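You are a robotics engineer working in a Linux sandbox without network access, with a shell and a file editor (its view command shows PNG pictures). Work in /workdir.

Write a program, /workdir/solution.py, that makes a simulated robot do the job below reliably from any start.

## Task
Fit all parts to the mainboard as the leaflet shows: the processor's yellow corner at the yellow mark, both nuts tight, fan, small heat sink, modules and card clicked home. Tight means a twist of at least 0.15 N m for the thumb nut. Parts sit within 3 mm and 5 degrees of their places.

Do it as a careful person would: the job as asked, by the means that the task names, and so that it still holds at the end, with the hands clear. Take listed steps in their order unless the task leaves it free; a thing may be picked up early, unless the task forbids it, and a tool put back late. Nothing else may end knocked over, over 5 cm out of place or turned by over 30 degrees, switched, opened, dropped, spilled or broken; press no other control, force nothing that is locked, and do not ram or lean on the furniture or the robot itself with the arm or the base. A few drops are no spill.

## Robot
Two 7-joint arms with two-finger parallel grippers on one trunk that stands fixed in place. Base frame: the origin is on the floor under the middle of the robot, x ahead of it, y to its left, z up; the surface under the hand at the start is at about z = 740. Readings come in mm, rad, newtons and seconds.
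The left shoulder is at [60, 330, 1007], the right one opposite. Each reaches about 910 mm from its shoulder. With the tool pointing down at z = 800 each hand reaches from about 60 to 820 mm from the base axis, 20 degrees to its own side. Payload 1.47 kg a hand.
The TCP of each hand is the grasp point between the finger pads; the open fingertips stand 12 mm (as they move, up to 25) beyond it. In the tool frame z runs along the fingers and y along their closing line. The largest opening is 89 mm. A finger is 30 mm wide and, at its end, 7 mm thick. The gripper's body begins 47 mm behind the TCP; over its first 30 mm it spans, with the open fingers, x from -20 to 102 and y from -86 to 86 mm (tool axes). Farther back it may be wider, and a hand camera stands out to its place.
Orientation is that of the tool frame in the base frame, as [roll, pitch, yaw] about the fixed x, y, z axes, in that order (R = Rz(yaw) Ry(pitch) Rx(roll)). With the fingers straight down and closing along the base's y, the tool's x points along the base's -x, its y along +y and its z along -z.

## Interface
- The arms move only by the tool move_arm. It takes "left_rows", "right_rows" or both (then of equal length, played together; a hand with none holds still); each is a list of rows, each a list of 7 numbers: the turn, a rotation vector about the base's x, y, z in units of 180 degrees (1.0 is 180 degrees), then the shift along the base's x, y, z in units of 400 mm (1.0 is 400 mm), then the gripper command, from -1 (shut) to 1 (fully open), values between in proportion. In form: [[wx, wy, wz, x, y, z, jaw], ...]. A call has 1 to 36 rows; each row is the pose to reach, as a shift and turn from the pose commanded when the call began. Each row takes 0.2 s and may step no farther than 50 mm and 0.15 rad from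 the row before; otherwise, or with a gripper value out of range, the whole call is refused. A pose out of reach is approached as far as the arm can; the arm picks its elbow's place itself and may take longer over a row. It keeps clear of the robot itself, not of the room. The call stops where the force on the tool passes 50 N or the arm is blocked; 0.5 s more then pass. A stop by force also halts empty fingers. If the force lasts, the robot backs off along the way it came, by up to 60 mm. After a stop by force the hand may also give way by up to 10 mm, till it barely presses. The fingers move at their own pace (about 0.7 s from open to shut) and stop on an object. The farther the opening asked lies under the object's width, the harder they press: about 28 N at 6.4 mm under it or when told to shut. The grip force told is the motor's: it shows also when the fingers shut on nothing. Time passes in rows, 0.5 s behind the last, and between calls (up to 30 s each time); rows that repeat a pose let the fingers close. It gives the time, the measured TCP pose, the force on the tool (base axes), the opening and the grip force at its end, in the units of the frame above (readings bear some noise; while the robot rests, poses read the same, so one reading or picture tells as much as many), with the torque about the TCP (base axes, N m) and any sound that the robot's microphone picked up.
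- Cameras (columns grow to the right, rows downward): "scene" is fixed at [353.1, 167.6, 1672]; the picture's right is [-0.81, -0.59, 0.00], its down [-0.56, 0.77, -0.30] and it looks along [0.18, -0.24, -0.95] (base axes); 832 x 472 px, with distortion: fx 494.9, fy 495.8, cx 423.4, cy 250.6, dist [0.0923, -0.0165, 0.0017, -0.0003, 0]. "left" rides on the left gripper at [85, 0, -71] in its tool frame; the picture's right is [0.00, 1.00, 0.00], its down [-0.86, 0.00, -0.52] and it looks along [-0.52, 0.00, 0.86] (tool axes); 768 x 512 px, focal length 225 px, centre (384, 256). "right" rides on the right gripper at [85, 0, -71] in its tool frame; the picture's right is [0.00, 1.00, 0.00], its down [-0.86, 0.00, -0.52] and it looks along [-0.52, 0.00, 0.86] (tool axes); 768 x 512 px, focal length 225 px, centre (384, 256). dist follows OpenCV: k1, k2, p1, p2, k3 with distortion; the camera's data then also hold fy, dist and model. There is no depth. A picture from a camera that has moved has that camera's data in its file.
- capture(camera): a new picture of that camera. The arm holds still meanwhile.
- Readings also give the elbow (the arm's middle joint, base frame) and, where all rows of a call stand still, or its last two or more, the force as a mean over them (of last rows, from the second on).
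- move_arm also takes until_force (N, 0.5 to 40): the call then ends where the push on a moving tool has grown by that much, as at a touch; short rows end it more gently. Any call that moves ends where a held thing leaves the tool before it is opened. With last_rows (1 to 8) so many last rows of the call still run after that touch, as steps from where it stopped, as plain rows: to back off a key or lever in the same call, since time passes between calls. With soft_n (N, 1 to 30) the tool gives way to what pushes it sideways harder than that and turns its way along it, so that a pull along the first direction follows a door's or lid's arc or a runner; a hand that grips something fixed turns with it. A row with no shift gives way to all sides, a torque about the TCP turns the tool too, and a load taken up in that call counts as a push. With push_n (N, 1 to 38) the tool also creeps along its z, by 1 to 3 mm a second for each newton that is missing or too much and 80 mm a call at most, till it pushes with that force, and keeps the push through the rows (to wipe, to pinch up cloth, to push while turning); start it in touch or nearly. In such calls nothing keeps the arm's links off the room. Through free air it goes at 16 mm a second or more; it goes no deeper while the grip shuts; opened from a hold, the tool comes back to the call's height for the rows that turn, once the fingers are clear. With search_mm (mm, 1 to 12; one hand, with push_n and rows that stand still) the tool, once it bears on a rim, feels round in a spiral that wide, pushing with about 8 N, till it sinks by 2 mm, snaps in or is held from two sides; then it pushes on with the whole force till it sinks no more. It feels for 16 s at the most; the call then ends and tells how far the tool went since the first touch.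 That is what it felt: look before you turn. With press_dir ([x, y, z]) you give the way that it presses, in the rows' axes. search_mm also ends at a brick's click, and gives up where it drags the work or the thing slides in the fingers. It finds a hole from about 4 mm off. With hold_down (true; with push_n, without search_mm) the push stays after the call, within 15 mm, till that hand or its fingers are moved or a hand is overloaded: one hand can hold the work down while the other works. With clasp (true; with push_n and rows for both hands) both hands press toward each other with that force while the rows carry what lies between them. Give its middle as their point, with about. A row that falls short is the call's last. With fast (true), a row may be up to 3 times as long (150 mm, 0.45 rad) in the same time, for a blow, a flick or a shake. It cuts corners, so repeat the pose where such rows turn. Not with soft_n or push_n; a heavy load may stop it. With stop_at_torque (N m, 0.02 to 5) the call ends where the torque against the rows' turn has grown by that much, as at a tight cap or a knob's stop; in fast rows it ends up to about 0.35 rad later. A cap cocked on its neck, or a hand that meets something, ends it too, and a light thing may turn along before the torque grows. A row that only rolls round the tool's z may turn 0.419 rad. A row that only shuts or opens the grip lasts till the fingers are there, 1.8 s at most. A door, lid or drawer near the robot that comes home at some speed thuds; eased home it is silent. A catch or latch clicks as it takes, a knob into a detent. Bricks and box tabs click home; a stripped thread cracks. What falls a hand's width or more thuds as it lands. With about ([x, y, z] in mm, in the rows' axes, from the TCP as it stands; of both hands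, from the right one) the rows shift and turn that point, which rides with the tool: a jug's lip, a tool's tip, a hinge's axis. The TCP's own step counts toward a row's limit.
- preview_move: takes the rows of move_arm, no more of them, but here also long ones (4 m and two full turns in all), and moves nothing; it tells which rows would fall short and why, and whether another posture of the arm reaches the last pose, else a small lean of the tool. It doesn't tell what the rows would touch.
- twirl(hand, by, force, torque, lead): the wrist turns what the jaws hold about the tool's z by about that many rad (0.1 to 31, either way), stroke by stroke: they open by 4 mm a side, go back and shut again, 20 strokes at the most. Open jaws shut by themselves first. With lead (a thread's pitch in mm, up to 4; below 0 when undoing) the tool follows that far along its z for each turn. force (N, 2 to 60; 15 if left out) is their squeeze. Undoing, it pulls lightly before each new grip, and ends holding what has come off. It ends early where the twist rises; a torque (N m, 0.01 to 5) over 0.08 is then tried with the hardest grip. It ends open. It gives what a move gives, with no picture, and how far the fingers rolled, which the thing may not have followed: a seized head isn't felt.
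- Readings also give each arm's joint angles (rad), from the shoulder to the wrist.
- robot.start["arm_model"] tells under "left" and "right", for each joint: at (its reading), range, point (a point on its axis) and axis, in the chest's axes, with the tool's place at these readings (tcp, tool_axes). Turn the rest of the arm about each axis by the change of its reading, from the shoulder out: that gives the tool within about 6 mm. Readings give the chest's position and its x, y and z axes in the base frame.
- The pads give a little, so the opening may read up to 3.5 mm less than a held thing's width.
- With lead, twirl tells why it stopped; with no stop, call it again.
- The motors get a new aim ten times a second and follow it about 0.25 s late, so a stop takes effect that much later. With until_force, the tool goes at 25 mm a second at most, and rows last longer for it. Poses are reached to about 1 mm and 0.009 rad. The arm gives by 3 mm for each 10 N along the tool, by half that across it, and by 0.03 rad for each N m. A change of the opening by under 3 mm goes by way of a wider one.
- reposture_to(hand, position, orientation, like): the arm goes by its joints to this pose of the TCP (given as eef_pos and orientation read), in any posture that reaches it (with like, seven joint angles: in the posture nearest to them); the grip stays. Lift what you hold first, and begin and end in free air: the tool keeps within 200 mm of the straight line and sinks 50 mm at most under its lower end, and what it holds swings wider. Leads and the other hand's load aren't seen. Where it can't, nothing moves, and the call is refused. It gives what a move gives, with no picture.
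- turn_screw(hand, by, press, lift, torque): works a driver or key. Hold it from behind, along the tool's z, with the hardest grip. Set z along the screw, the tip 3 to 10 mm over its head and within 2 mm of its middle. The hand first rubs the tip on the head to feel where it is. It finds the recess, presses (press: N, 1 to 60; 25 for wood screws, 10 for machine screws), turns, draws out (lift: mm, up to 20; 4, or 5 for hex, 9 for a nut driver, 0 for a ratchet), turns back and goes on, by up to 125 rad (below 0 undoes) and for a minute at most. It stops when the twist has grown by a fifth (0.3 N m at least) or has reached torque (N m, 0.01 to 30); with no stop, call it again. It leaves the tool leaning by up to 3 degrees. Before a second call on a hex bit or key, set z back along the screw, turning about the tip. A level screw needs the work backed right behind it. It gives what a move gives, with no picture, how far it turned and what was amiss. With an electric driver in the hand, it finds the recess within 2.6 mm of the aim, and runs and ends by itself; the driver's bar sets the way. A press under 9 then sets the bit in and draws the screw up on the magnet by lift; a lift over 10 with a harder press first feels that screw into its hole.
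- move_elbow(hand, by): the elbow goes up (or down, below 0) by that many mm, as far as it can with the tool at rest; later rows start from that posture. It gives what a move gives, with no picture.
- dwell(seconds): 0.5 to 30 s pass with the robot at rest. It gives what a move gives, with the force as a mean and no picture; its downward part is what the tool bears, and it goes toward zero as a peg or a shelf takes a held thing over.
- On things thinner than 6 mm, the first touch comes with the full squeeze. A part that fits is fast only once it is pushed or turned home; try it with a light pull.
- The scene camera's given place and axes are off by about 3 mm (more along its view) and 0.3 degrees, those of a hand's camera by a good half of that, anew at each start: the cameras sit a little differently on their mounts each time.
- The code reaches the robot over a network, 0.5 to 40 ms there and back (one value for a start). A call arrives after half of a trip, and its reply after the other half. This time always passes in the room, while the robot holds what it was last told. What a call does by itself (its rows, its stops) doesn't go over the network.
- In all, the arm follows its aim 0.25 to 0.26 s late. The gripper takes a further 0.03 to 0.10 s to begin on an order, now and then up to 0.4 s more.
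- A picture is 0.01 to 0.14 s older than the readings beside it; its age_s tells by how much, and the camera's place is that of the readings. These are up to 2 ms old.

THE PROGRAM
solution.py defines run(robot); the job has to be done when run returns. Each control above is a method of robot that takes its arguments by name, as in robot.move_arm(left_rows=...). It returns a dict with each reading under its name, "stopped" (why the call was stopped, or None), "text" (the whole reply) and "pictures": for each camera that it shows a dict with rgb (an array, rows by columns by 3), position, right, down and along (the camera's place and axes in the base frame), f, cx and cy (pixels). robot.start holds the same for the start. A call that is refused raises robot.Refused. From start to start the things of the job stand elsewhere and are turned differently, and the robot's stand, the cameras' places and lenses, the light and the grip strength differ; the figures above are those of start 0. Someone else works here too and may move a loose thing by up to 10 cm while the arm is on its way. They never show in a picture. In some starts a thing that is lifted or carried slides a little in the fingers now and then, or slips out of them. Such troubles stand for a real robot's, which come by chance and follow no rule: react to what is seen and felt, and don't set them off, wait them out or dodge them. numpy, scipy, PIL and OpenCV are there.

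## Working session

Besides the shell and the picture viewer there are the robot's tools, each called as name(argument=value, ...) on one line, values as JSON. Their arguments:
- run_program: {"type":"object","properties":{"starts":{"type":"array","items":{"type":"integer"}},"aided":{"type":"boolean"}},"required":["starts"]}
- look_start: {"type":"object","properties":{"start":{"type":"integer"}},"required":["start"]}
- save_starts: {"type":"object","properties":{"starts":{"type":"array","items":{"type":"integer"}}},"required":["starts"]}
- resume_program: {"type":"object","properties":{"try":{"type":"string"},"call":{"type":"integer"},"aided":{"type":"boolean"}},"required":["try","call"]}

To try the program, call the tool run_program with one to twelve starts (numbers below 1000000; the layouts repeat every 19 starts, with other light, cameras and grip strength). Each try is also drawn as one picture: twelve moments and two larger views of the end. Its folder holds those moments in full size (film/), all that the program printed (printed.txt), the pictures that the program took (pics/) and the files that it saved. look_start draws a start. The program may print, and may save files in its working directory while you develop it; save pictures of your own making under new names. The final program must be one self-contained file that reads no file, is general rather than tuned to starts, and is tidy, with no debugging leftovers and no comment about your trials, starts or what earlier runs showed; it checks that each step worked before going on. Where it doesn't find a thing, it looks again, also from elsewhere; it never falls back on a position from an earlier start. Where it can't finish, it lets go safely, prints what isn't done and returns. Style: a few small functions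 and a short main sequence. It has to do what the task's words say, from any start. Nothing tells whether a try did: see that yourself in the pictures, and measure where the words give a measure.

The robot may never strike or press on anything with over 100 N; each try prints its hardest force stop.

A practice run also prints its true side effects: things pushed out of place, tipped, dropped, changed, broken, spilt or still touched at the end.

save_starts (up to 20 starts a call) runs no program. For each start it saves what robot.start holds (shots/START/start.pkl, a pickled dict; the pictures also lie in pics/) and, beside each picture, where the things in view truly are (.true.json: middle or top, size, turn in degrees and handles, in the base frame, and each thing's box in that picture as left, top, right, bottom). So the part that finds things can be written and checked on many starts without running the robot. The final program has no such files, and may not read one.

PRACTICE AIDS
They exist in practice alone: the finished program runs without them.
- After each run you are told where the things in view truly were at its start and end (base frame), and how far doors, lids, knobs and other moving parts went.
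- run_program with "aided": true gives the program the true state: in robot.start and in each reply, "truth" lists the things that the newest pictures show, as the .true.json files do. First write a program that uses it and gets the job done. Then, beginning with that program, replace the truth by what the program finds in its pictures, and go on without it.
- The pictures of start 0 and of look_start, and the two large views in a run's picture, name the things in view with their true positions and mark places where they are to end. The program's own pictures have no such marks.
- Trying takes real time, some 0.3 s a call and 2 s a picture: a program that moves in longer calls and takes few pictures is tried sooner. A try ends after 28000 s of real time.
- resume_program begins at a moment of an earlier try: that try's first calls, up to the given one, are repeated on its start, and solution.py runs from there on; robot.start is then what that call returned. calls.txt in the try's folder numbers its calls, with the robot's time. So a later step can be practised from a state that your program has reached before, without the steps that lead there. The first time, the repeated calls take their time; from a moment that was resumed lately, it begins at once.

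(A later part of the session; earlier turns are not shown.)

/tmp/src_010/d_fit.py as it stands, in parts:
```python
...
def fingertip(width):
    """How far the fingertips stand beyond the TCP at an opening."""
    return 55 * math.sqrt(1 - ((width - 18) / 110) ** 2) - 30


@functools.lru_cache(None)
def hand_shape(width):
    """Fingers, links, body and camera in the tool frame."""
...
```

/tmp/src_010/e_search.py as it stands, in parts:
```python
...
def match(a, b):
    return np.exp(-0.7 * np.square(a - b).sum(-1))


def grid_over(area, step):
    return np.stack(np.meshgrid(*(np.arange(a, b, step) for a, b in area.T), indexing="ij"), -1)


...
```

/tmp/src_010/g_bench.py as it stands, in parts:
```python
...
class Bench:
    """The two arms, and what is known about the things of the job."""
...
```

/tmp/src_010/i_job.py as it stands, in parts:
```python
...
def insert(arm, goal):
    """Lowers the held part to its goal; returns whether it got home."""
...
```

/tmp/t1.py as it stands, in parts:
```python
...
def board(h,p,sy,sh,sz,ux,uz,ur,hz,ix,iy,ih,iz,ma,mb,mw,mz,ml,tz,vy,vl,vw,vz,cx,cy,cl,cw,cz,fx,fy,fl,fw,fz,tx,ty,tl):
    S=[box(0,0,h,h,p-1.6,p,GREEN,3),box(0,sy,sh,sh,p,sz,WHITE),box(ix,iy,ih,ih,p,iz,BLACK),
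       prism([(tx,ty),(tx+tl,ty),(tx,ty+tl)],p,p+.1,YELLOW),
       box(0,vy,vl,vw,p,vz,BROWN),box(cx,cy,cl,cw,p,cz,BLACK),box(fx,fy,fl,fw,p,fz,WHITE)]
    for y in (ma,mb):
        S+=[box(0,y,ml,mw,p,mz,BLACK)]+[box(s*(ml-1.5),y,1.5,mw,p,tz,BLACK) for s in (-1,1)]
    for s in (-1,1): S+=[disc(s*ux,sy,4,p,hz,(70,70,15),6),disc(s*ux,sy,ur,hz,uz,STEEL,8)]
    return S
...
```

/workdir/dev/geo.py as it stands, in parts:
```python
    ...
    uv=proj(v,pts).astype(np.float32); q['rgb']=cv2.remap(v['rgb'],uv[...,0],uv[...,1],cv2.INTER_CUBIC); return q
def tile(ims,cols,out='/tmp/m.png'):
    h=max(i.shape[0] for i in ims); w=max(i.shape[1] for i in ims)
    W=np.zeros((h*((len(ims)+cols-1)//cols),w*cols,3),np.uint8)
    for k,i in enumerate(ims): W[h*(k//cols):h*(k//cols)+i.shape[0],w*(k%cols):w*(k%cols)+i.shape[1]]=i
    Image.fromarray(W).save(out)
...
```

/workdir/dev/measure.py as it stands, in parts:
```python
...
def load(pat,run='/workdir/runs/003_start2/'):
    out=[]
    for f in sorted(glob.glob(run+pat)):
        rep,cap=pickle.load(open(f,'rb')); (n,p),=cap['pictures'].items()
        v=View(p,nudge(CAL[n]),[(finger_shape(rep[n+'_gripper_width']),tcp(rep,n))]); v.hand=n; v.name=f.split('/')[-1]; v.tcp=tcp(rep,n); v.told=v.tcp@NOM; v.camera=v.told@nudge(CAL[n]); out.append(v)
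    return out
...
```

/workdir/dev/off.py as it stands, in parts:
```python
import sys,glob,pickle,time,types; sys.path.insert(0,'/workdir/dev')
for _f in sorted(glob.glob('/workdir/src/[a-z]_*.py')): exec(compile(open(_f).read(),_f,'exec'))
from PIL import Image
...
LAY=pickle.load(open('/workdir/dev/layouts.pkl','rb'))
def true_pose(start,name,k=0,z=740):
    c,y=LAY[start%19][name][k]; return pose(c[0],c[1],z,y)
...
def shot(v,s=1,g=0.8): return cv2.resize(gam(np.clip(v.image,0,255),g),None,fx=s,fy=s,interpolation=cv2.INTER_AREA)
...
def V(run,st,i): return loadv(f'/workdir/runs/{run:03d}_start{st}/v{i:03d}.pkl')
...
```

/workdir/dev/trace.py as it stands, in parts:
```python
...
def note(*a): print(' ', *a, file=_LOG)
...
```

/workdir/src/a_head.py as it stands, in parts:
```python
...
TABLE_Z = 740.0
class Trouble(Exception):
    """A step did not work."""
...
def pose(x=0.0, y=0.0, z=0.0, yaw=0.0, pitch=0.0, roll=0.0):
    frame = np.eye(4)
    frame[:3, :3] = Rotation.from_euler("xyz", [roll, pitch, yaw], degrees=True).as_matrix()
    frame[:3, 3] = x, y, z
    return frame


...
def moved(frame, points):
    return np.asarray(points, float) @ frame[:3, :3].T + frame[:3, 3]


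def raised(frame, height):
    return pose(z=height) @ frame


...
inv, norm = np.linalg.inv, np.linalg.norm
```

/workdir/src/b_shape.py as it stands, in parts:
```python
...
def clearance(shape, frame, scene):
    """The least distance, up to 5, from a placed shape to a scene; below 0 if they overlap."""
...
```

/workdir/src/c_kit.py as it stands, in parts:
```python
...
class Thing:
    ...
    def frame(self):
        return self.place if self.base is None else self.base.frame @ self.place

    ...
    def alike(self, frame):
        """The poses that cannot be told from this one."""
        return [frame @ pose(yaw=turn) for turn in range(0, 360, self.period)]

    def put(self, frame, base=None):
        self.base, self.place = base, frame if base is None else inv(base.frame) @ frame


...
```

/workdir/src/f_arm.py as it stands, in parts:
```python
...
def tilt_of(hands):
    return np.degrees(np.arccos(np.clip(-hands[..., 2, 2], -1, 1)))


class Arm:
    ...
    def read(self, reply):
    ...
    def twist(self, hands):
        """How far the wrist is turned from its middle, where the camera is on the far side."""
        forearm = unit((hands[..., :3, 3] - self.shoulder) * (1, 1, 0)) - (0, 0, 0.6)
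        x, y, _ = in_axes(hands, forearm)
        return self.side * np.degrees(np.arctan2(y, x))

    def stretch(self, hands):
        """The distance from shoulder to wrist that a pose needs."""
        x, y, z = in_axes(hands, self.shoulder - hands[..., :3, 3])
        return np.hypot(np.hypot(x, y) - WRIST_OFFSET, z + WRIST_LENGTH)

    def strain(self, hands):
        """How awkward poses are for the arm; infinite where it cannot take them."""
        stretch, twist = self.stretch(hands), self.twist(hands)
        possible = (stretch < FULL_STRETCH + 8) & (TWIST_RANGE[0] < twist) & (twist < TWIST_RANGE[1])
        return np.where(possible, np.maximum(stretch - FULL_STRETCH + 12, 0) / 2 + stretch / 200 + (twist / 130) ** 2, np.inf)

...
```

```bash
cd /workdir; cut -c1-420 runs/011_start16/log.txt | grep -v '^ *\[\|^ *\]' | head -150
```

```text
  #1 2s r roll n7  at [ 449.3 -115.5 1048.2] e [ 1.1 -0.6  0.6] [-0.  -0.2  0.3] f [-0.4  0.2 -0.4] w 89.1 q7 -0.01 tw -1 st 468  
        joints [ 0.47 -0.12  0.04  1.94  0.01  1.32 -0.01] text 
  #2 4s r park n9  at [ 401.  -319.4  960.7] e [1.  0.6 0.7] [-0.1  0.  -0.4] f [-0.1 -0.1 -0.4] w 89.1 q7 0.07 tw -1 st 332  
        joints [ 0.25 -0.44 -0.2   2.48 -0.1   1.1   0.07] text 
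  #3 6s l roll n7  at [541.1 348.7 991.5] e [ 0.5  0.8 -0.8] [-0.2 -0.1 -0.2] f [-0.5  1.5  0. ] w 88.7 q7 -0.44 tw -32 st 467  
        joints [ 1.73 -0.15 -1.7   1.94 -0.16  1.19 -0.44] text 
  #4 8s l park n7  at [400.3 320.2 961.2] e [0.3 0.2 1.2] [ 0.3  0.2 -0. ] f [-0.7 -0.3 -0.3] w 88.7 q7 -0.12 tw -32 st 331  
        joints [ 0.98 -0.67 -0.81  2.46 -0.5   1.22 -0.12] text 
  mode 406
  case card 12.499963575709883 5.0 [[  0.98  -0.12   0.12 468.7 ]
  >>> L
  #5 12s l <lambda> n14  at [468.3  -7.  968.9] e [-0.4 -0.1  1. ] [-0.   0.1  0.2] f [ 0.4 -0.2  0.1] w 58.1 q7 0.04 tw -6 st 357  
        joints [ 2.04 -0.45 -1.41  2.37  0.47  0.33  0.04] text 
  >>> R back
  #6 15s r <lambda> n10  at [ 416.4 -128.8 1051. ] e [ 0.  -0.3 -0.6] [-0.   0.   0.1] f [0.4 0.6 0.2] w 17.1 q7 -0.20 tw -13 st 319  
        joints [ 0.56 -0.52 -0.32  2.48  0.72  0.92 -0.2 ] text 
  >>> R 60
  #7 18s r <lambda> n7 {'until_force': 5} at [ 422.7  -85.4 1009.6] e [-1.   0.6 -0.3] [-0.  -0.1  0.2] f [-0.7 -0.4  0. ] w 17.1 q7 -0.28 tw -10 st 306  
        joints [ 0.65 -0.4  -0.28  2.51  0.87  0.76 -0.28] text 
  >>> R 30
  #8 20s r <lambda> n4 {'until_force': 5} at [426.3 -64.3 987.9] e [-1.1  0.5 -1.1] [-0.  -0.1  0.2] f [-0.7 -0.4 -0.5] w 17.1 q7 -0.34 tw -8 st 304  
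        joints [ 0.7  -0.32 -0.27  2.5   0.96  0.69 -0.34] text 
  >>> R 15
  #9 22s r <lambda> n3 {'until_force': 5} at [428.9 -53.6 978.3] e [-0.4  0.6 -0.2] [0.1 0.3 0. ] f [-0.4  0.2 -0.8] w 17.1 q7 -0.38 tw -8 st 304  
        joints [ 0.72 -0.28 -0.26  2.5   1.02  0.66 -0.38] text 
  >>> R 0
  #10 23s r <lambda> n3 {'until_force': 5} at [432.1 -44.4 968.4] e [ 1.  -0.8  0.3] [0.1 0.3 0. ] f [-0.3 -0.3  0.4] w 17.1 q7 -0.41 tw -7 st 306  
        joints [ 0.74 -0.24 -0.26  2.48  1.07  0.64 -0.41] text 
  #12 look v001
  #14 look v002
  >>> L back
  #15 30s l <lambda> n11 {'until_force': 5} at [ 455.9   63.1 1038.1] e [-0.5 -0.7  0.5] [-0.1  0.1  0.2] f [ 0.3 -0.3 -0.1] w 58.1 q7 0.17 tw -10 st 352  
        joints [ 1.48 -0.57 -0.99  2.4   0.29  0.58  0.17] text 
  >>> park
  #16 33s l park n11  at [400.2 320.7 961.5] e [0.2 0.7 1.5] [ 0.1 -0.1  0. ] f [-0.4  0.9 -0.3] w 58.1 q7 0.20 tw -10 st 333  
        joints [ 0.89 -0.61 -0.74  2.46 -0.43  1.19  0.2 ] text 
  #17 36s r park n11  at [ 399.1 -319.9  961.3] e [-0.9  0.1  1.3] [-0.2 -0.   0. ] f [-0.2 -0.7  0. ] w 17.1 q7 -0.03 tw -7 st 331  
        joints [ 0.28 -0.45 -0.22  2.48 -0.11  1.1  -0.03] text 
  case opposite 21.514297803566485 5.0 [[  0.17   0.98   0.   450.  ]
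  >>> L
  #19 43s l <lambda> n28  at [449.7  17.2 927.9] e [-0.3 -0.7 -2.1] [ 0.  -0.1 -0.2] f [ 0.1  0.2 -0.1] w 40.1 q7 0.32 tw 43 st 328  
        joints [ 2.15 -0.91 -1.85  2.37  1.29  0.74  0.32] text 
  >>> R back
  #20 48s r <lambda> n18  at [ 450.1 -144.1  930.3] e [ 0.1 -0.2  0.3] [-0.2 -0.2 -0.1] f [0.1 0.3 0.1] w 51.2 q7 -1.30 tw -44 st 328  
        joints [ 0.36  0.36 -0.55  2.36  1.5   1.81 -1.3 ] text 
  >>> R 60
  #21 51s r <lambda> n8 {'until_force': 5} at [450.6 -82.6 929.6] e [ 0.6  1.3 -0.4] [-0.2 -0.2 -0.1] f [ 0.6 -0.2 -0.9] w 51.2 q7 -1.29 tw -45 st 323  
        joints [ 0.45  0.33 -0.46  2.38  1.64  1.7  -1.29] text 
  >>> R 30
  #22 53s r <lambda> n4 {'until_force': 5} at [450.8 -52.9 930. ] e [0.8 1.  0. ] [-0.2 -0.2 -0.1] f [ 0.1 -0.1 -0.1] w 51.2 q7 -1.28 tw -46 st 324  
        joints [ 0.48  0.33 -0.41  2.38  1.7   1.65 -1.28] text 
  >>> R 15
  #23 54s r <lambda> n3 {'until_force': 5} at [450.7 -39.7 929.7] e [ 0.7 -0.8 -0.3] [0.2 0.  0.1] f [-0.6  0.4  0. ] w 51.2 q7 -1.27 tw -47 st 326  
        joints [ 0.5   0.33 -0.39  2.38  1.74  1.63 -1.27] text 
  >>> R 0
  #24 55s r <lambda> n3 {'until_force': 5} at [449.3 -24.2 930.1] e [-0.7 -0.3  0.1] [0.2 0.  0.1] f [-0.1 -0.9 -0.7] w 51.2 q7 -1.27 tw -47 st 327  
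        joints [ 0.52  0.33 -0.37  2.37  1.77  1.61 -1.27] text 
  #26 look v003
  #28 look v004
  >>> L back
  #29 62s l <lambda> n12 {'until_force': 5} at [450.6 116.7 929.5] e [ 0.6 -1.2 -0.5] [ 0.  -0.1 -0.2] f [-0.2  0.1  0.3] w 40.1 q7 0.45 tw 46 st 324  
        joints [ 1.87 -0.81 -1.89  2.42  1.06  0.96  0.45] text 
  >>> park
  #30 67s l park n21  at [399.7 320.2 958.9] e [-0.3  0.2 -1.1] [-0.   0.2  0. ] f [ 0.1  0.2 -0.1] w 40.1 q7 1.08 tw 46 st 330  
        joints [ 0.7  -0.54 -0.6   2.48 -0.33  1.14  1.08] text 
  #31 72s r park n21  at [ 400.4 -321.5  960.6] e [ 0.4 -1.5  0.6] [-0.2  0.3 -0.2] f [-0.1 -0.2  0.2] w 51.2 q7 -0.71 tw -48 st 330  
        joints [ 0.35 -0.46 -0.29  2.48 -0.14  1.1  -0.71] text 
  case small 12.817412023853013 3.1810196844825036 [[  0.12   0.98   0.12 448.67]
  >>> L
  #32 76s l <lambda> n16  at [448.7  16.8 937.6] e [0.  0.6 0. ] [-0.5  0.   0.3] f [ 0.2 -0.1 -0.1] w 26.0 q7 1.06 tw 84 st 321  
        joints [ 1.35 -0.12 -0.8   2.41  1.17  0.54  1.06] text 
  >>> R back
  #33 80s r <lambda> n16  at [ 431.  -110.9 1038.9] e [ 0.3  0.  -0.3] [-0.1 -0.1 -0. ] f [ 0.1  0.2 -0. ] w 37.2 q7 -0.25 tw -12 st 326  
        joints [ 0.55 -0.43 -0.28  2.45  0.8   0.89 -0.25] text 
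  >>> R 60
  #34 83s r <lambda> n7 {'until_force': 5} at [436.4 -68.3 997.4] e [-1.7  0.2 -0. ] [-0.1 -0.1 -0. ] f [ 0.3  0.3 -0.1] w 37.2 q7 -0.34 tw -9 st 317  
        joints [ 0.63 -0.3  -0.24  2.46  0.95  0.74 -0.34] text 
  >>> R 30
  #35 85s r <lambda> n5 {'until_force': 5} at [441.9 -47.3 975.2] e [ 0.1 -0.  -1.4] [ 0.1  0.1 -0.3] f [ 0.6  0.3 -0.8] w 37.2 q7 -0.41 tw -8 st 317  
        joints [ 0.67 -0.22 -0.22  2.44  1.06  0.68 -0.41] text 
  >>> R 15
  #36 86s r <lambda> n3 {'until_force': 5} at [443.5 -36.8 966.6] e [-0.1 -0.1  0.5] [ 0.1  0.1 -0.3] f [ 0.4  0.  -0.3] w 37.2 q7 -0.44 tw -8 st 319  
        joints [ 0.69 -0.18 -0.21  2.43  1.1   0.66 -0.44] text 
  >>> R 0
  #37 87s r <lambda> n3 {'until_force': 5} at [444.8 -26.7 956. ] e [-0.7 -0.6  0.3] [-0.1 -0.1 -0. ] f [ 0.3 -0.2 -1.2] w 37.2 q7 -0.46 tw -6 st 321  
        joints [ 0.7  -0.14 -0.2   2.42  1.14  0.64 -0.46] text 
  #39 look v005
  #41 look v006
  >>> L back
  #42 94s l <lambda> n11 {'until_force': 5} at [ 437.1   87.8 1006.2] e [ 0.7  0.9 -1. ] [-0.   0.3 -0.1] f [0.  0.1 0.4] w 26.0 q7 1.41 tw 80 st 317  
        joints [ 1.08 -0.45 -0.68  2.49  0.66  0.65  1.41] text 
  >>> park
  #43 97s l park n11  at [400.8 319.1 960.5] e [ 0.8 -0.9  0.5] [ 0.1 -0.  -0.1] f [-0.4  0.7  0. ] w 26.0 q7 1.61 tw 80 st 333  
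        joints [ 0.58 -0.49 -0.49  2.47 -0.25  1.13  1.61] text 
  #44 100s r park n11  at [ 400.6 -320.9  961.1] e [ 0.6 -0.9  1.1] [-0.1 -0.1  0.2] f [-0.4 -0.4 -0. ] w 37.2 q7 -0.02 tw -6 st 333  
        joints [ 0.26 -0.44 -0.21  2.48 -0.1   1.1  -0.02] text 
  >>> tilt 45 0 z [-0.5  -0.5  -0.71]
  #45 108s l <lambda> n40  at [512.3  17.7 903.1] e [-7.7 17.7  3.1] [  0.8  -2.4 -11.4] f [-0.2 -0.7  0.3] w 26.0 q7 -2.16 tw -107 st 536  
        joints [ 0.68  0.6  -0.46  1.54  0.87  1.56 -2.16] text 
  #46 109s l <lambda> n4  at [519.8  -1.1 899.9] e [-0.2 -1.1 -0.1] [ 0.  -0.3 -0.1] f [ 0.  -0.  -0.1] w 26.0 q7 -2.33 tw -118 st 553  
        joints [ 0.64  0.67 -0.4   1.45  0.9   1.59 -2.33] text 
  >>> tilt 45 180 z [-0.5  -0.5  -0.71]
  #47 116s l <lambda> n29  at [519.8   0.7 900.3] e [-0.2  0.7  0.3] [ 0.  -0.1  0.1] f [-0.1  0.   0. ] w 26.0 q7 0.74 tw 61 st 553  
        joints [ 0.84  0.77 -0.74  1.42  1.08  1.73  0.74] text 
  >>> tilt 90 0 z [-0.   -0.71 -0.71]
  #48 122s l <lambda> n29  at [520.6  -0.  900.3] e [ 0.6 -0.   0.3] [-0.1  0.2 -0.1] f [0.1 0.2 0. ] w 26.0 q7 -2.03 tw -91 st 416  
        joints [ 0.99  0.32 -0.62  2.05  1.27  0.95 -2.03] text 
  >>> tilt 90 180 z [-0.   -0.71 -0.71]
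  #49 128s l <lambda> n29  at [520.    0.7 899.9] e [ 0.   0.7 -0.1] [0.1 0.1 0.2] f [-0.1 -0.2  0.1] w 26.0 q7 1.10 tw 89 st 415  
        joints [ 1.13  0.36 -0.79  2.05  1.32  1.    1.1 ] text 
  >>> tilt 135 0 z [ 0.5  -0.5  -0.71]
  #50 134s l <lambda> n29  at [519.7   1.1 899.9] e [-0.3  1.1 -0.1] [ 0.  -0.3 -0.1] f [-0.2 -0.1  0.2] w 26.0 q7 -1.78 tw -30 st 340  
        joints [ 1.32  0.23 -0.62  2.21  1.83  0.15 -1.78] text 
  >>> tilt 135 180 z [ 0.5  -0.5  -0.71]
  #51 141s l <lambda> n29  at [520.7  -0.7 899.5] e [ 0.7 -0.7 -0.5] [ 0.1  0.2 -0.2] f [-0.  -0.4  0.2] w 26.0 q7 1.30 tw 150 st 342  
        joints [ 1.05  0.21 -0.33  2.19  1.85  0.09  1.3 ] text 
  >>> tilt 180 0 z [ 0.71 -0.   -0.71]
  #52 147s l <lambda> n29  at [519.7  -0.5 900.2] e [-0.3 -0.5  0.2] [-0.1  0.2  0.3] f [0.2 0.1 0. ] w 26.0 q7 0.93 tw 76 st 371  
        joints [ 1.99  0.62 -1.3   2.33 -0.02  0.07  0.93] text 
  >>> tilt 180 180 z [ 0.71 -0.   -0.71]
  #53 154s l <lambda> n29  at [520.6  -0.2 899.8] e [ 0.6 -0.2 -0.2] [-0.2 -0.1 -0.1] f [-0.2 -0.2  0.2] w 26.0 q7 -1.39 tw -104 st 372  
        joints [ 1.63  0.31 -0.99  2.23 -1.1   0.28 -1.39] text 
  >>> tilt 225 0 z [ 0.5   0.5  -0.71]
  #54 161s l <lambda> n38  at [519.8   0.1 901.2] e [-0.2  0.1  1.2] [-0.1  0.1 -0.1] f [-0.2  0.3 -0.2] w 26.0 q7 1.47 tw 108 st 494  
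        joints [ 1.88  0.99 -1.29  1.81  0.19  0.94  1.47] text 
  #55 162s l <lambda> n2  at [519.8   0.  899.9] e [-0.2 -0.  -0.1] [0.  0.1 0. ] f [-0.2  0.   0.2] w 26.0 q7 1.46 tw 107 st 494  
        joints [ 1.88  1.   -1.29  1.81  0.19  0.94  1.46] text 
  >>> tilt 225 180 z [ 0.5   0.5  -0.71]
  #56 169s l <lambda> n29  at [519.8   0.3 900.5] e [-0.2  0.3  0.5] [ 0.   0.1 -0. ] f [ 0.3  0.1 -0. ] w 26.0 q7 -1.22 tw -73 st 494  
        joints [ 1.48  0.56 -0.7   1.79 -0.52  1.02 -1.22] text 
  >>> tilt 270 0 z [ 0.    0.71 -0.71]
  #57 176s l <lambda> n38  at [520.2  -0.3 900.2] e [ 0.2 -0.3  0.2] [ 0.2 -0.2 -0.2] f [-0.2 -0.7 -0.4] w 26.0 q7 1.97 tw 136 st 627  
        joints [ 1.32  1.25 -1.22  0.91  0.4   1.86  1.97] text 
  #58 177s l <lambda> n2  at [520.1  -0.5 900.2] e [ 0.1 -0.5  0.2] [ 0.1 -0.2 -0. ] f [ 0.1 -0.7  0.2] w 26.0 q7 1.97 tw 136 st 627  
        joints [ 1.32  1.25 -1.22  0.91  0.39  1.86  1.97] text 
  >>> tilt 270 180 z [ 0.    0.71 -0.71]
  #59 184s l <lambda> n29  at [520.3   0.4 899.2] e [ 0.3  0.4 -0.8] [-0.1  0.   0.3] f [-0.   0.  -0.2] w 26.0 q7 -0.94 tw -44 st 626  
        joints [ 1.13  1.02 -0.62  0.93 -0.09  1.81 -0.94] text 
  #61 188s l park n16  at [400.2 320.6 957.3] e [ 0.2  0.6 -2.7] [-0.1 -0.1  0.2] f [ 0.2 -0.   0.3] w 26.0 q7 -0.31 tw -45 st 330  
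        joints [ 1.03 -0.69 -0.85  2.45 -0.53  1.24 -0.31] text 
  >>> far
  #62 192s l <lambda> n14  at [717.3  20.5 930.2] e [ 0.3 -0.4  0.3] [0.2 0.2 0. ] f [-0.2  0.7  0.2] w 26.0 q7 -1.47 tw -80 st 643  
        joints [ 0.53  1.01 -0.27  0.67  0.23  1.37 -1.47] text 
  >>> far
  #63 198s l <lambda> n26  at [716.8  20.7 930.7] e [-0.2 -0.2  0.8] [-0.1 -0.1  0. ] f [-0.9 -0.4  0.1] w 26.0 q7 1.23 tw 80 st 644  
        joints [ 0.66  1.08 -0.69  0.63  0.61  1.44  1.23] text 
  >>> far
  #64 202s l <lambda> n14  at [711.5  24.1 851.3] e [-0.9  0.8  1.3] [-0.1 -0.  -0.2] f [-0.4  0.2 -0.1] w 26.0 q7 0.10 tw 13 st 642  
        joints [ 0.6   1.14 -0.47  0.67  0.44  1.36  0.1 ] text 
  >>> far
```

```bash
cd /workdir; cut -c1-420 runs/011_start16/log.txt | grep -v '^ *\[\|^ *\]' | tail -n +151; python3 - <<'EOF'
import sys; sys.path.insert(0,'/workdir/dev')
exec(open('/workdir/dev/off.py').read().replace("for _f in sorted(glob.glob('/workdir/src/[a-z]_*.py'))","for _f in sorted(glob.glob('/workdir/src/[a-g]_*.py'))"))
ims=[shot(V(11,16,i),0.65) for i in range(1,7)]
im=np.vstack([np.hstack(ims[i:i+2]) for i in (0,2,4)])
Image.fromarray(im.astype(np.uint8)).save('/tmp/m.png')
EOF
```

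```text
  #65 206s l <lambda> n17  at [716.   20.5 929. ] e [-1.  -0.4 -0.9] [-0.3 -0.  -0.2] f [-0.5  0.7 -0.6] w 26.0 q7 -1.46 tw -80 st 644  
        joints [ 0.53  1.02 -0.25  0.65  0.22  1.39 -1.46] text 
  >>> far
  #66 211s l <lambda> n26  at [717.9  21.4 930.1] e [0.9 0.5 0.2] [-0.1 -0.3  0. ] f [0.  0.4 0.6] w 26.0 q7 1.24 tw 80 st 644  
        joints [ 0.64  1.09 -0.66  0.61  0.59  1.45  1.24] text 
  >>> far
  #67 215s l <lambda> n14  at [711.3  23.2 849.3] e [-1.1 -0.1 -0.7] [ 0.   0.3 -0.1] f [-0.4  0.   0.2] w 26.0 q7 0.09 tw 13 st 641  
        joints [ 0.62  1.14 -0.51  0.69  0.47  1.35  0.09] text 
  >>> park
  #69 219s l park n15  at [402.9 319.4 960.3] e [ 2.9 -0.6  0.3] [0.3 0.  0.1] f [-0.2 -0.2  0. ] w 26.0 q7 0.60 tw 13 st 334  
        joints [ 0.88 -0.58 -0.74  2.45 -0.42  1.18  0.6 ] text 
  >>> r
  #70 224s r <lambda> n23  at [451.6 -59.3 970.8] e [1.6 0.7 0.8] [ 0.1 -0.2  0.1] f [ 0.6 -0.   0. ] w 37.2 q7 -1.92 tw -110 st 452  
        joints [ 0.73  0.02 -0.12  2.   -0.    1.11 -1.92] text 
  >>> r
  #71 232s r <lambda> n38  at [679.9 -60.2 969. ] e [-0.1 -0.2 -1. ] [ 1.5 -0.7 -0.1] f [-0.5 -0.3  0.5] w 37.2 q7 1.92 tw 120 st 628  
        joints [ 0.7   0.85 -0.62  0.9   0.45  1.47  1.92] text 
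  #72 233s r <lambda> n2  at [679.9 -60.1 969.8] e [-0.1 -0.1 -0.2] [-0.2  0.  -0. ] f [-0.7  0.1  0.6] w 37.2 q7 1.93 tw 120 st 636  
        joints [ 0.65  0.91 -0.6   0.78  0.46  1.56  1.93] text 
  >>> park
  #74 237s r park n13  at [ 398.7 -320.5  958.5] e [-1.3 -0.5 -1.5] [0.1 0.3 0.4] f [ 0.2 -0.1  0.1] w 37.2 q7 1.96 tw 90 st 329  
        joints [ 0.87 -0.6  -0.73  2.47 -0.43  1.18  1.96] text 
```

View /tmp/m.png

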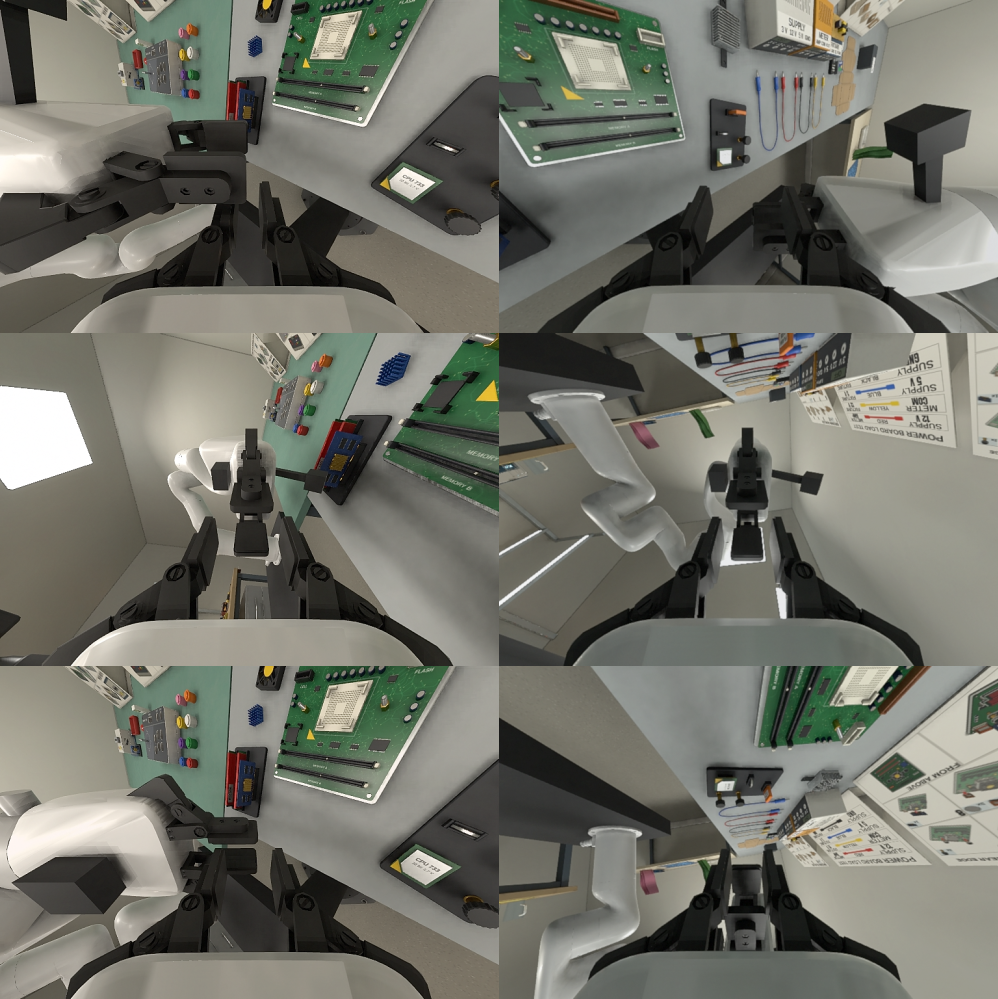

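```bash
cd /workdir; cat > src/h_plan.py <<'EOF'


# ---------------------------------------------------------------- choosing grips

PLAY = 11            # how much wider than a part the fingers open
HANDOVER_COST = 14
ACROSS = {"x": pose(yaw=90), "y": pose(), "z": pose(roll=90)}

Grip = collections.namedtuple("Grip", "cost hand width")      # the hand's pose in the part's frame
Hold = collections.namedtuple("Hold", "cost arm grip frame")  # an arm with a grip on the part at a pose


def cheapest(*choices):
    return min(choices, key=lambda choice: choice[0])


def pinch_grips(block, half_x, width, half_z):
    """Grips that close along the y axis of a block: from all round, at several places and depths."""
    face = np.insert(grid_over(np.array([[-1, -1], [1.01, 1.01]]), 0.05).reshape(-1, 2) * (half_x, half_z), 1, 0, 1)
    full = min(1, 15 / max(half_x, half_z)) * min(1, 9 / min(half_x, half_z))
    for angle in range(0, 360, 15):
        x, _, z = (face @ pose(pitch=angle)[:3, :3]).T
        for aside in np.linspace(-1, 1, 9) * (x.max() + 11):
            under = z[abs(x - aside) < 15]
            for depth in (1.5, 2.5, 5, 7.5, 10, 13, 18):
                share = min(1, (under < under.min() + depth).sum() / len(face) / full)
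                hand = block @ pose(pitch=angle) @ pose(aside, 0, under.min() + depth - fingertip(width))
                yield Grip(1.5 * (1 - share) + 5 / depth + abs(aside) / 10, hand, width)


@functools.cache
def grips(shape, pinches):
    """All grips in which the fingers touch the part only where they should."""
    found = []
    for rank, (axes, middle, halves) in enumerate(pinches):
        for axis in axes:
            half_x, half_y, half_z = abs(np.array(halves) @ ACROSS[axis][:3, :3])
            found += [Grip(cost + rank, hand @ pose(yaw=flip), width)
                      for cost, hand, width in pinch_grips(pose(*middle) @ ACROSS[axis], half_x, 2 * half_y, half_z)
                      if clearance(hand_shape(round(width + 2)), hand, [(shape, np.eye(4))]) > 0 for flip in (0, 180)]
    return found


def crowding(bench, hand, width, play, *without):
    """How little room the hand has at a pose; infinite if none."""
    shape = hand_shape(round(width + play))
    room = moved(hand, hand_shape(round(width)).corners)[:, 2].min() + 0.5 - TABLE_Z
    if room >= 0:
        room = min(room, clearance(shape, hand, bench.scene(*without)))
    x, y, height = moved(raised(hand, -TABLE_Z), shape.corners).T
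    (_, right), (far, left) = bench.area
    beyond = max(0, *(x - far - 10 - height / 2), *(np.maximum(right - y, y - left)[height < 100] - 25))
    return max(0, 2 - room) + beyond / 4 if room >= 0 else math.inf


def holds(bench, part, frame, play):
    """For each arm and grip on the part at a pose: the least it may cost, and a function for the Hold itself."""
    frames, choices = part.alike(frame), grips(part.shape, part.pinches)
    hands = np.array(frames)[:, None] @ np.array([grip.hand for grip in choices])
    costs = np.where(tilt_of(hands) < 55, tilt_of(hands) / 10, np.inf) + [grip.cost for grip in choices]
    costs = np.hstack([costs + arm.strain(hands) for arm in bench.arms])

    @functools.cache
    def hold(number):
        arm, grip = bench.arms[number // len(choices)], choices[number % len(choices)]
        best = Hold(math.inf, arm, grip, frame)
        for turn in np.argsort(costs[:, number]):
            if costs[turn, number] < best.cost:
                cost = costs[turn, number] + crowding(bench, frames[turn] @ grip.hand, grip.width, play, part)
                best = cheapest(best, Hold(cost, arm, grip, frames[turn]))
        return best
    return costs.min(0), hold


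def handover(part, givers, takers, limit):
    """The cheapest pair of Holds, one for each arm, that can be on the part together."""
    costs = np.array([[a.cost + b.cost + HANDOVER_COST if a.arm is not b.arm else np.inf for b in takers] for a in givers])
    best = limit, None, None
    for number in np.argsort(costs, axis=None)[:60000]:
        giver, taker, cost = givers[number // len(takers)], takers[number % len(takers)], costs.flat[number]
        scene = [(hand_shape(round(giver.grip.width + 4)), giver.grip.hand)]
        for turn in part.alike(np.eye(4)) if cost < best[0] else ():
            hand = turn @ taker.grip.hand
            room = clearance(hand_shape(round(taker.grip.width + PLAY - 2)), hand, scene)
            if room > 0.5:
                turned = taker._replace(grip=taker.grip._replace(hand=hand), frame=taker.frame @ inv(turn))
                best = cheapest(best, (cost + max(0, 3 - room), giver, turned))
    return best


def plan(bench, part):
    """The Holds for picking the part up and for fitting it; their arms differ if it has to change hands."""
    picks, pick_hold = holds(bench, part, part.frame, PLAY)
    fits, fit_hold = holds(bench, part, raised(bench.board.frame @ part.seat, part.release + 0.5), PLAY - 4)
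    best = 80, None, None
    for number in np.argsort(picks + fits)[:1500]:
        if picks[number] + fits[number] < best[0] and pick_hold(number).cost + fits[number] < best[0]:
            best = cheapest(best, (pick_hold(number).cost + fit_hold(number).cost, pick_hold(number), fit_hold(number)))
    if best[0] > picks.min() + fits.min() + HANDOVER_COST:
        givers, takers = ([hold(n) for n in np.argsort(costs)[:1500] if hold(n).cost < best[0]]
                          for costs, hold in ((picks, pick_hold), (fits, fit_hold)))
        best = cheapest(best, handover(part, givers, takers, best[0]))
    if best[1] is None:
        raise Trouble(f"the hands cannot bring the {part.name} to its place")
    note('plan', part.name, f'{best[0]:.1f}', *(told(h) for h in best[1:]))
    return best[1:]
EOF
cat >> dev/trace.py <<'EOF'

def told(h):
    hand = h.frame @ h.grip.hand; tip = (h.grip.hand @ pose(z=fingertip(h.grip.width)))[:3, 3]
    return f"[{h.arm.name[0]} {h.cost:.1f} w{h.grip.width:.0f} tip {tip.round(1)} tilt {tilt_of(hand):.0f} st {h.arm.stretch(hand):.0f} tw {h.arm.twist(hand):.0f}]"
EOF
sed -i 's/@functools.lru_cache(None)/@functools.cache/' src/d_fit.py
cat >> dev/off.py <<'EOF'
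def told(h):
    hand = h.frame @ h.grip.hand; tip = (h.grip.hand @ pose(z=fingertip(h.grip.width)))[:3, 3]
    return f"[{h.arm.name[0]} {h.cost:.1f} w{h.grip.width:.0f} tip {tip.round(1)} tilt {tilt_of(hand):.0f} st {h.arm.stretch(hand):.0f} tw {h.arm.twist(hand):.0f}]"
def fake(st):
    s=pickle.load(open(f'/workdir/shots/{st}/start.pkl','rb')); b=Bench(types.SimpleNamespace(start=s))
    for t in b.things:
        if t.base is None:
            n={'fan':'processor fan'}.get(t.name,t.name)
            if n in LAY[st]: t.put(true_pose(st,n))
            elif n=='parts holder':
                c,y=LAY[st]['processor'][0]; t.put(pose(c[0],c[1],740,y)@pose(24,44))
            else:
                c,y=LAY[st]['video card'][0]; t.put(pose(c[0],c[1],740,y)@pose(0,37.3,0,-90))
    c=np.vstack([moved(f,s.corners) for s,f in b.scene()]); b.area=np.array([c.min(0),c.max(0)])[:,:2]; return b
EOF
cat > /tmp/p2.py <<'EOF'
exec(open('/workdir/dev/off.py').read())
for st in map(int,sys.argv[1:]):
    b=fake(st); print('start',st)
    for p in b.parts:
        t=time.time()
        try: plan(b,p)
        except Trouble as e: print(e)
        if time.time()-t>2: print(f'      {time.time()-t:.1f}s', len(grips(p.shape,p.pinches)))
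        p.put(b.board.frame@p.seat,b.board)
EOF
export OMP_NUM_THREADS=1; python3 /tmp/p2.py 0 17; python3 - <<'EOF'
import pickle
d=pickle.load(open('/workdir/runs/010_start6/v054.pkl','rb'))
th=d['truth']; print(type(th)); th=th['things'] if isinstance(th,dict) else th
for t in th:
    if 'small' in t['name']: print(t)
EOF
```

```text
start 0
  plan processor 6.6 [r 2.6 w40 tip [ 0.  0. -1.] tilt 0 st 313 tw -2] [r 4.0 w40 tip [ 0.  0. -1.] tilt 0 st 458 tw -62]
      3.1s 9072
  plan large heat sink 6.1 [r 3.5 w52 tip [0.  0.  7.6] tilt 0 st 535 tw 89] [r 2.7 w52 tip [0.  0.  7.6] tilt 0 st 459 tw 28]
      3.2s 5534
  plan first thumb nut 4.9 [r 2.1 w22 tip [ 0.   0.  14.5] tilt 0 st 356 tw -9] [r 2.8 w22 tip [ 0.   0.  14.5] tilt 0 st 505 tw 25]
      3.3s 6124
  plan second thumb nut 4.4 [r 2.0 w22 tip [ 0.   0.  14.5] tilt 0 st 311 tw -40] [r 2.4 w22 tip [ 0.   0.  14.5] tilt 0 st 418 tw 30]
  plan fan 8.2 [l 5.1 w50 tip [0. 0. 2.] tilt 0 st 613 tw -87] [l 3.1 w50 tip [0. 0. 2.] tilt 0 st 476 tw 48]
  plan small heat sink 8.5 [l 4.5 w26 tip [-0.   0.  10.5] tilt 0 st 585 tw -2] [l 4.1 w26 tip [-0.   0.  10.5] tilt 0 st 458 tw -35]
  plan flash module 5.8 [r 2.8 w7 tip [ 0.  0. 20.] tilt 0 st 413 tw 86] [r 3.0 w7 tip [ 0.  0. 20.] tilt 0 st 538 tw 28]
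      3.1s 9072
  plan clock cell 7.4 [r 3.0 w3 tip [-2.2 -2.2  0. ] tilt 0 st 365 tw 88] [r 4.3 w3 tip [-2.2 -2.2  0. ] tilt 0 st 421 tw 35]
      3.1s 6048
  plan video card 5.1 [l 2.5 w6 tip [ 0.  -2.3 26.2] tilt 2 st 406 tw 25] [l 2.6 w6 tip [ 0.  -2.3 26.2] tilt 0 st 438 tw 44]
      3.2s 8830
  plan first memory module 5.8 [l 2.6 w6 tip [ 0.   0.  14.2] tilt 2 st 390 tw 21] [l 3.2 w6 tip [ 0.   0.  14.2] tilt 0 st 520 tw 52]
      2.3s 5604
  plan second memory module 7.0 [l 3.7 w6 tip [ 0.   0.  14.2] tilt 2 st 379 tw 17] [l 3.3 w6 tip [ 0.   0.  14.2] tilt 0 st 539 tw 53]
start 17
  plan processor 9.4 [r 3.8 w40 tip [-0.  -7.8 -1. ] tilt 0 st 378 tw 16] [r 5.6 w40 tip [-0.  -7.8 -1. ] tilt 0 st 631 tw 26]
  plan large heat sink 10.7 [r 5.2 w52 tip [-0.3  0.  11.9] tilt 15 st 615 tw -2] [r 5.5 w52 tip [-0.3  0.  11.9] tilt 15 st 611 tw -74]
  plan first thumb nut 5.9 [r 2.5 w22 tip [ 0.   0.  14.5] tilt 0 st 412 tw -52] [r 3.4 w22 tip [ 0.   0.  14.5] tilt 0 st 620 tw 22]
  plan second thumb nut 8.9 [r 3.9 w22 tip [-3.4  0.  15. ] tilt 15 st 346 tw 79] [r 5.1 w22 tip [-3.4  0.  15. ] tilt 15 st 605 tw 35]
  plan fan 11.2 [l 5.6 w50 tip [-0.3  0.   6.3] tilt 15 st 587 tw 45] [l 5.6 w50 tip [-0.3  0.   6.3] tilt 15 st 609 tw 34]
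  plan small heat sink 15.2 [l 8.0 w26 tip [-2.1  0.  12.7] tilt 30 st 632 tw 6] [l 7.2 w26 tip [-2.1  0.  12.7] tilt 30 st 494 tw 41]
  plan flash module 10.4 [r 4.9 w7 tip [-0.5  0.  23.1] tilt 15 st 467 tw -90] [r 5.6 w7 tip [-0.5  0.  23.1] tilt 15 st 629 tw -80]
  plan clock cell 15.6 [l 7.1 w20 tip [-2.7  0.  -4. ] tilt 15 st 611 tw 56] [l 8.5 w20 tip [-2.7  0.  -4. ] tilt 15 st 615 tw 27]
  plan video card 24.9 [l 7.1 w6 tip [ 0.4 -2.3 32.2] tilt 45 st 322 tw 55] [l 17.8 w6 tip [ 0.4 -2.3 32.2] tilt 45 st 649 tw -98]
  plan first memory module 6.7 [l 3.0 w6 tip [ 0.   0.  14.2] tilt 2 st 462 tw 16] [l 3.7 w6 tip [ 0.   0.  14.2] tilt 0 st 614 tw -59]
  plan second memory module 6.9 [l 3.3 w6 tip [ 0.   0.  14.2] tilt 2 st 454 tw 13] [l 3.6 w6 tip [ 0.   0.  14.2] tilt 0 st 594 tw -58]
<class 'list'>
{'name': 'small heat sink', 'centre': [715.0, 19.0, 753.0], 'size': [26.0, 26.0, 18.0], 'yaw': 74.0, 'tilt': 90, 'foot_top_z': [740.0, 766.0]}
```

```bash
cd /workdir; python3 - <<'EOF'
s=open('src/h_plan.py').read()
s=s.replace("1.5 * (1 - share) + 5 / depth + abs(aside) / 10","1.5 * (1 - share) + 12 / depth + abs(aside) / 8")
s=s.replace("Grip(cost + rank,","Grip(cost + 2.5 * rank,")
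old=s[s.index("def crowding"):s.index("def holds")]
new='''def crowding(bench, hand, width, play, *without):
    """How little room the hand has at a pose, open and shut; infinite if none."""
    wide, shut = hand_shape(round(width + play)), hand_shape(round(width))
    room = moved(hand, shut.corners)[:, 2].min() + 0.5 - TABLE_Z
    for shape in (wide, shut):
        room = min(room, clearance(shape, hand, bench.scene(*without))) if room >= 0 else room
    x, y, height = moved(raised(hand, -TABLE_Z), wide.corners).T
    (_, right), (far, left) = bench.area
    beyond = max(0, *(x - far - 10 - height / 2), *(np.maximum(right - y, y - left)[height < 100] - 25))
    return max(0, 2 - room) + beyond / 4 if room >= 0 else math.inf


'''
s=s.replace(old,new)
open('src/h_plan.py','w').write(s)
EOF
export OMP_NUM_THREADS=1; (python3 /tmp/p2.py 0 1 2 3 4 5 6 7 8 9 > /tmp/o1.txt &  python3 /tmp/p2.py 10 11 12 13 14 15 16 17 18 > /tmp/o2.txt; wait); cat /tmp/o1.txt /tmp/o2.txt | grep 'plan\|cannot' | python3 -c "
import sys,re,collections
d=collections.defaultdict(list)
for k,l in enumerate(sys.stdin):
    m=re.match(r' *plan (.*?) ([\d.]+) \[(\w) [\d.]+ (w\d+) tip (\[.*?\]) tilt (\d+) st (\d+) tw \S+ \[(\w) .* st (\d+)',l)
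    if not m: print(l); continue
    tip=[round(float(x)) for x in m[5][1:-1].split()]
    d[m[1].replace('first ','').replace('second ',''),m[4],tuple(tip),int(m[6]),m[3]!=m[8]].append(f'{k//11}:{float(m[2]):.0f}'+('!' if max(int(m[7]),int(m[9]))>640 else ''))
for k in sorted(d): print(k,len(d[k]),' '.join(d[k][:8]))
"
```

```text
the hands cannot bring the clock cell to its place

('clock cell', 'w3', (-2, -2, 0), 0, False) 2 2:11 12:11
('clock cell', 'w3', (-2, 2, 0), 0, False) 8 0:10 4:11 5:11 6:11 10:11 13:11 14:11 15:10
('clock cell', 'w3', (2, -2, 0), 0, False) 2 11:11 16:12
('clock cell', 'w3', (2, 2, 0), 0, False) 6 1:10 3:11 7:11 8:12 9:12 18:11
('fan', 'w50', (0, 0, 2), 0, False) 16 0:10 1:9 2:10 3:11 4:8 5:8 6:11 7:10
('fan', 'w50', (0, 0, 6), 15, False) 3 8:12 10:12 17:12
('flash module', 'w7', (0, 0, 20), 0, False) 17 0:7 1:6 2:6 3:7 4:7 5:7 6:7 7:7
('flash module', 'w7', (0, 0, 23), 15, False) 2 8:11 17:11
('large heat sink', 'w52', (-2, 0, 17), 30, False) 1 10:15
('large heat sink', 'w52', (0, 0, 8), 0, False) 16 0:7 1:7 2:7 3:8 4:10 5:8 6:7 7:7
('large heat sink', 'w52', (0, 0, 12), 15, False) 2 8:12 17:12
('memory module', 'w6', (0, 0, 14), 2, False) 38 0:7 0:8 1:7 1:6 2:7 2:8 3:7 3:7
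('processor', 'w40', (0, 0, -1), 0, False) 18 0:10 1:11 2:11 3:11 4:11 5:11 6:10 7:11
('processor', 'w40', (0, 9, 0), 15, False) 1 17:13
('small heat sink', 'w26', (-1, 0, 10), 30, False) 2 3:15 9:15
('small heat sink', 'w26', (0, 0, 8), 15, False) 8 1:12 4:11 5:12 6:13 10:12 11:15 12:12 14:12
('small heat sink', 'w26', (0, 0, 10), 0, False) 8 0:10 2:11 7:11 8:11 13:10 15:11 16:10 18:10
('small heat sink', 'w26', (1, 0, 10), 30, False) 1 17:16
('thumb nut', 'w22', (-3, 0, 15), 15, False) 1 17:10
('thumb nut', 'w22', (0, 0, 14), 0, False) 37 0:6 0:5 1:6 1:6 2:6 2:6 3:6 3:6
('video card', 'w6', (0, -2, 26), 2, False) 17 0:6 1:7 2:7 3:8 4:6 5:7 6:7 7:7
('video card', 'w6', (0, -2, 32), 45, False) 1 17:26!
('video card', 'w6', (1, -2, 29), 15, False) 1 8:10
```

```bash
cd /workdir; cat > /tmp/p3.py <<'EOF'
exec(open('/workdir/dev/off.py').read())
b=fake(0)
for p in b.parts[:7]: p.put(b.board.frame@p.seat,b.board)
p=b.parts[7]; a,c=plan(b,p)
h=a.frame@a.grip.hand; print(h, p.frame, a.grip)
print((h@pose(z=fingertip(3)))[:3,3], clearance(hand_shape(3),h,b.scene(p)))
b=fake(17)
for p in b.parts[:7]: p.put(b.board.frame@p.seat,b.board)
p=b.parts[7]
for fr,pl in ((p.frame,11),(raised(b.board.frame@p.seat,1.1),7)):
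    costs,hold=holds(b,p,fr,pl); print(fr[:3,3])
    hs=sorted([hold(n) for n in np.argsort(costs)[:1500]],key=lambda h:h.cost)
    print(sum(np.isfinite(h.cost) for h in hs), np.sort(costs)[[0,100,1500]])
    for arm in b.arms:
        for h in [h for h in hs if h.arm is arm][:3]: print(told(h))
EOF
export OMP_NUM_THREADS=1; python3 /tmp/p3.py
```

```text
  plan clock cell 9.8 [r 4.9 w3 tip [-1.7  1.7 -0. ] tilt 0 st 365 tw 88] [r 4.8 w3 tip [-1.7  1.7 -0. ] tilt 0 st 422 tw 35]
[[   0.29   -0.96   -0.    484.05]
 [  -0.96   -0.29    0.   -212.8 ]
 [  -0.      0.     -1.    784.89]
 [   0.      0.      0.      1.  ]] [[   0.29    0.     -0.96  484.05]
 [  -0.96    0.     -0.29 -212.8 ]
 [   0.      1.      0.    758.  ]
 [   0.      0.      0.      1.  ]] Grip(cost=np.float64(2.657406305770375), hand=array([[  0.71,   0.  ,   0.71, -19.01],
       [  0.71,   0.  ,  -0.71,  19.01],
       [ -0.  ,   1.  ,   0.  ,  -0.  ],
       [  0.  ,   0.  ,   0.  ,   1.  ]]), width=np.float64(3.000000000000003))
[ 484.05 -212.8   760.4 ] 3.399494936611827
[ 556. -205.  758.]
266 [3.19 4.46 7.6 ]
[r 5.2 w3 tip [ 1.7  1.7 -0. ] tilt 0 st 436 tw -76]
[r 5.2 w3 tip [ 1.7 -1.7  0. ] tilt 0 st 436 tw -76]
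[r 5.2 w3 tip [-1.7  1.7 -0. ] tilt 0 st 436 tw -76]
[l inf w3 tip [-9.1 -2.4  0. ] tilt 75 st 900 tw -41]
[l inf w3 tip [ 9.1  2.4 -0. ] tilt 105 st 580 tw -138]
[l inf w3 tip [-2.4  9.1 -0. ] tilt 165 st 875 tw -129]
[749.18  34.98 767.7 ]
0 [ 7.79  9.21 12.11]
[r inf w20 tip [14.2  0.  -8.2] tilt 90 st 778 tw 31]
[r inf w20 tip [-14.2   0.   -8.2] tilt 90 st 569 tw -49]
[r inf w20 tip [ 9.9  0.  -5.7] tilt 90 st 779 tw 31]
[l inf w20 tip [-16.1   0.   -4.3] tilt 90 st 787 tw 31]
[l inf w20 tip [16.1  0.  -4.3] tilt 90 st 601 tw -37]
[l inf w20 tip [-11.2   0.   -3. ] tilt 90 st 789 tw 31]
```

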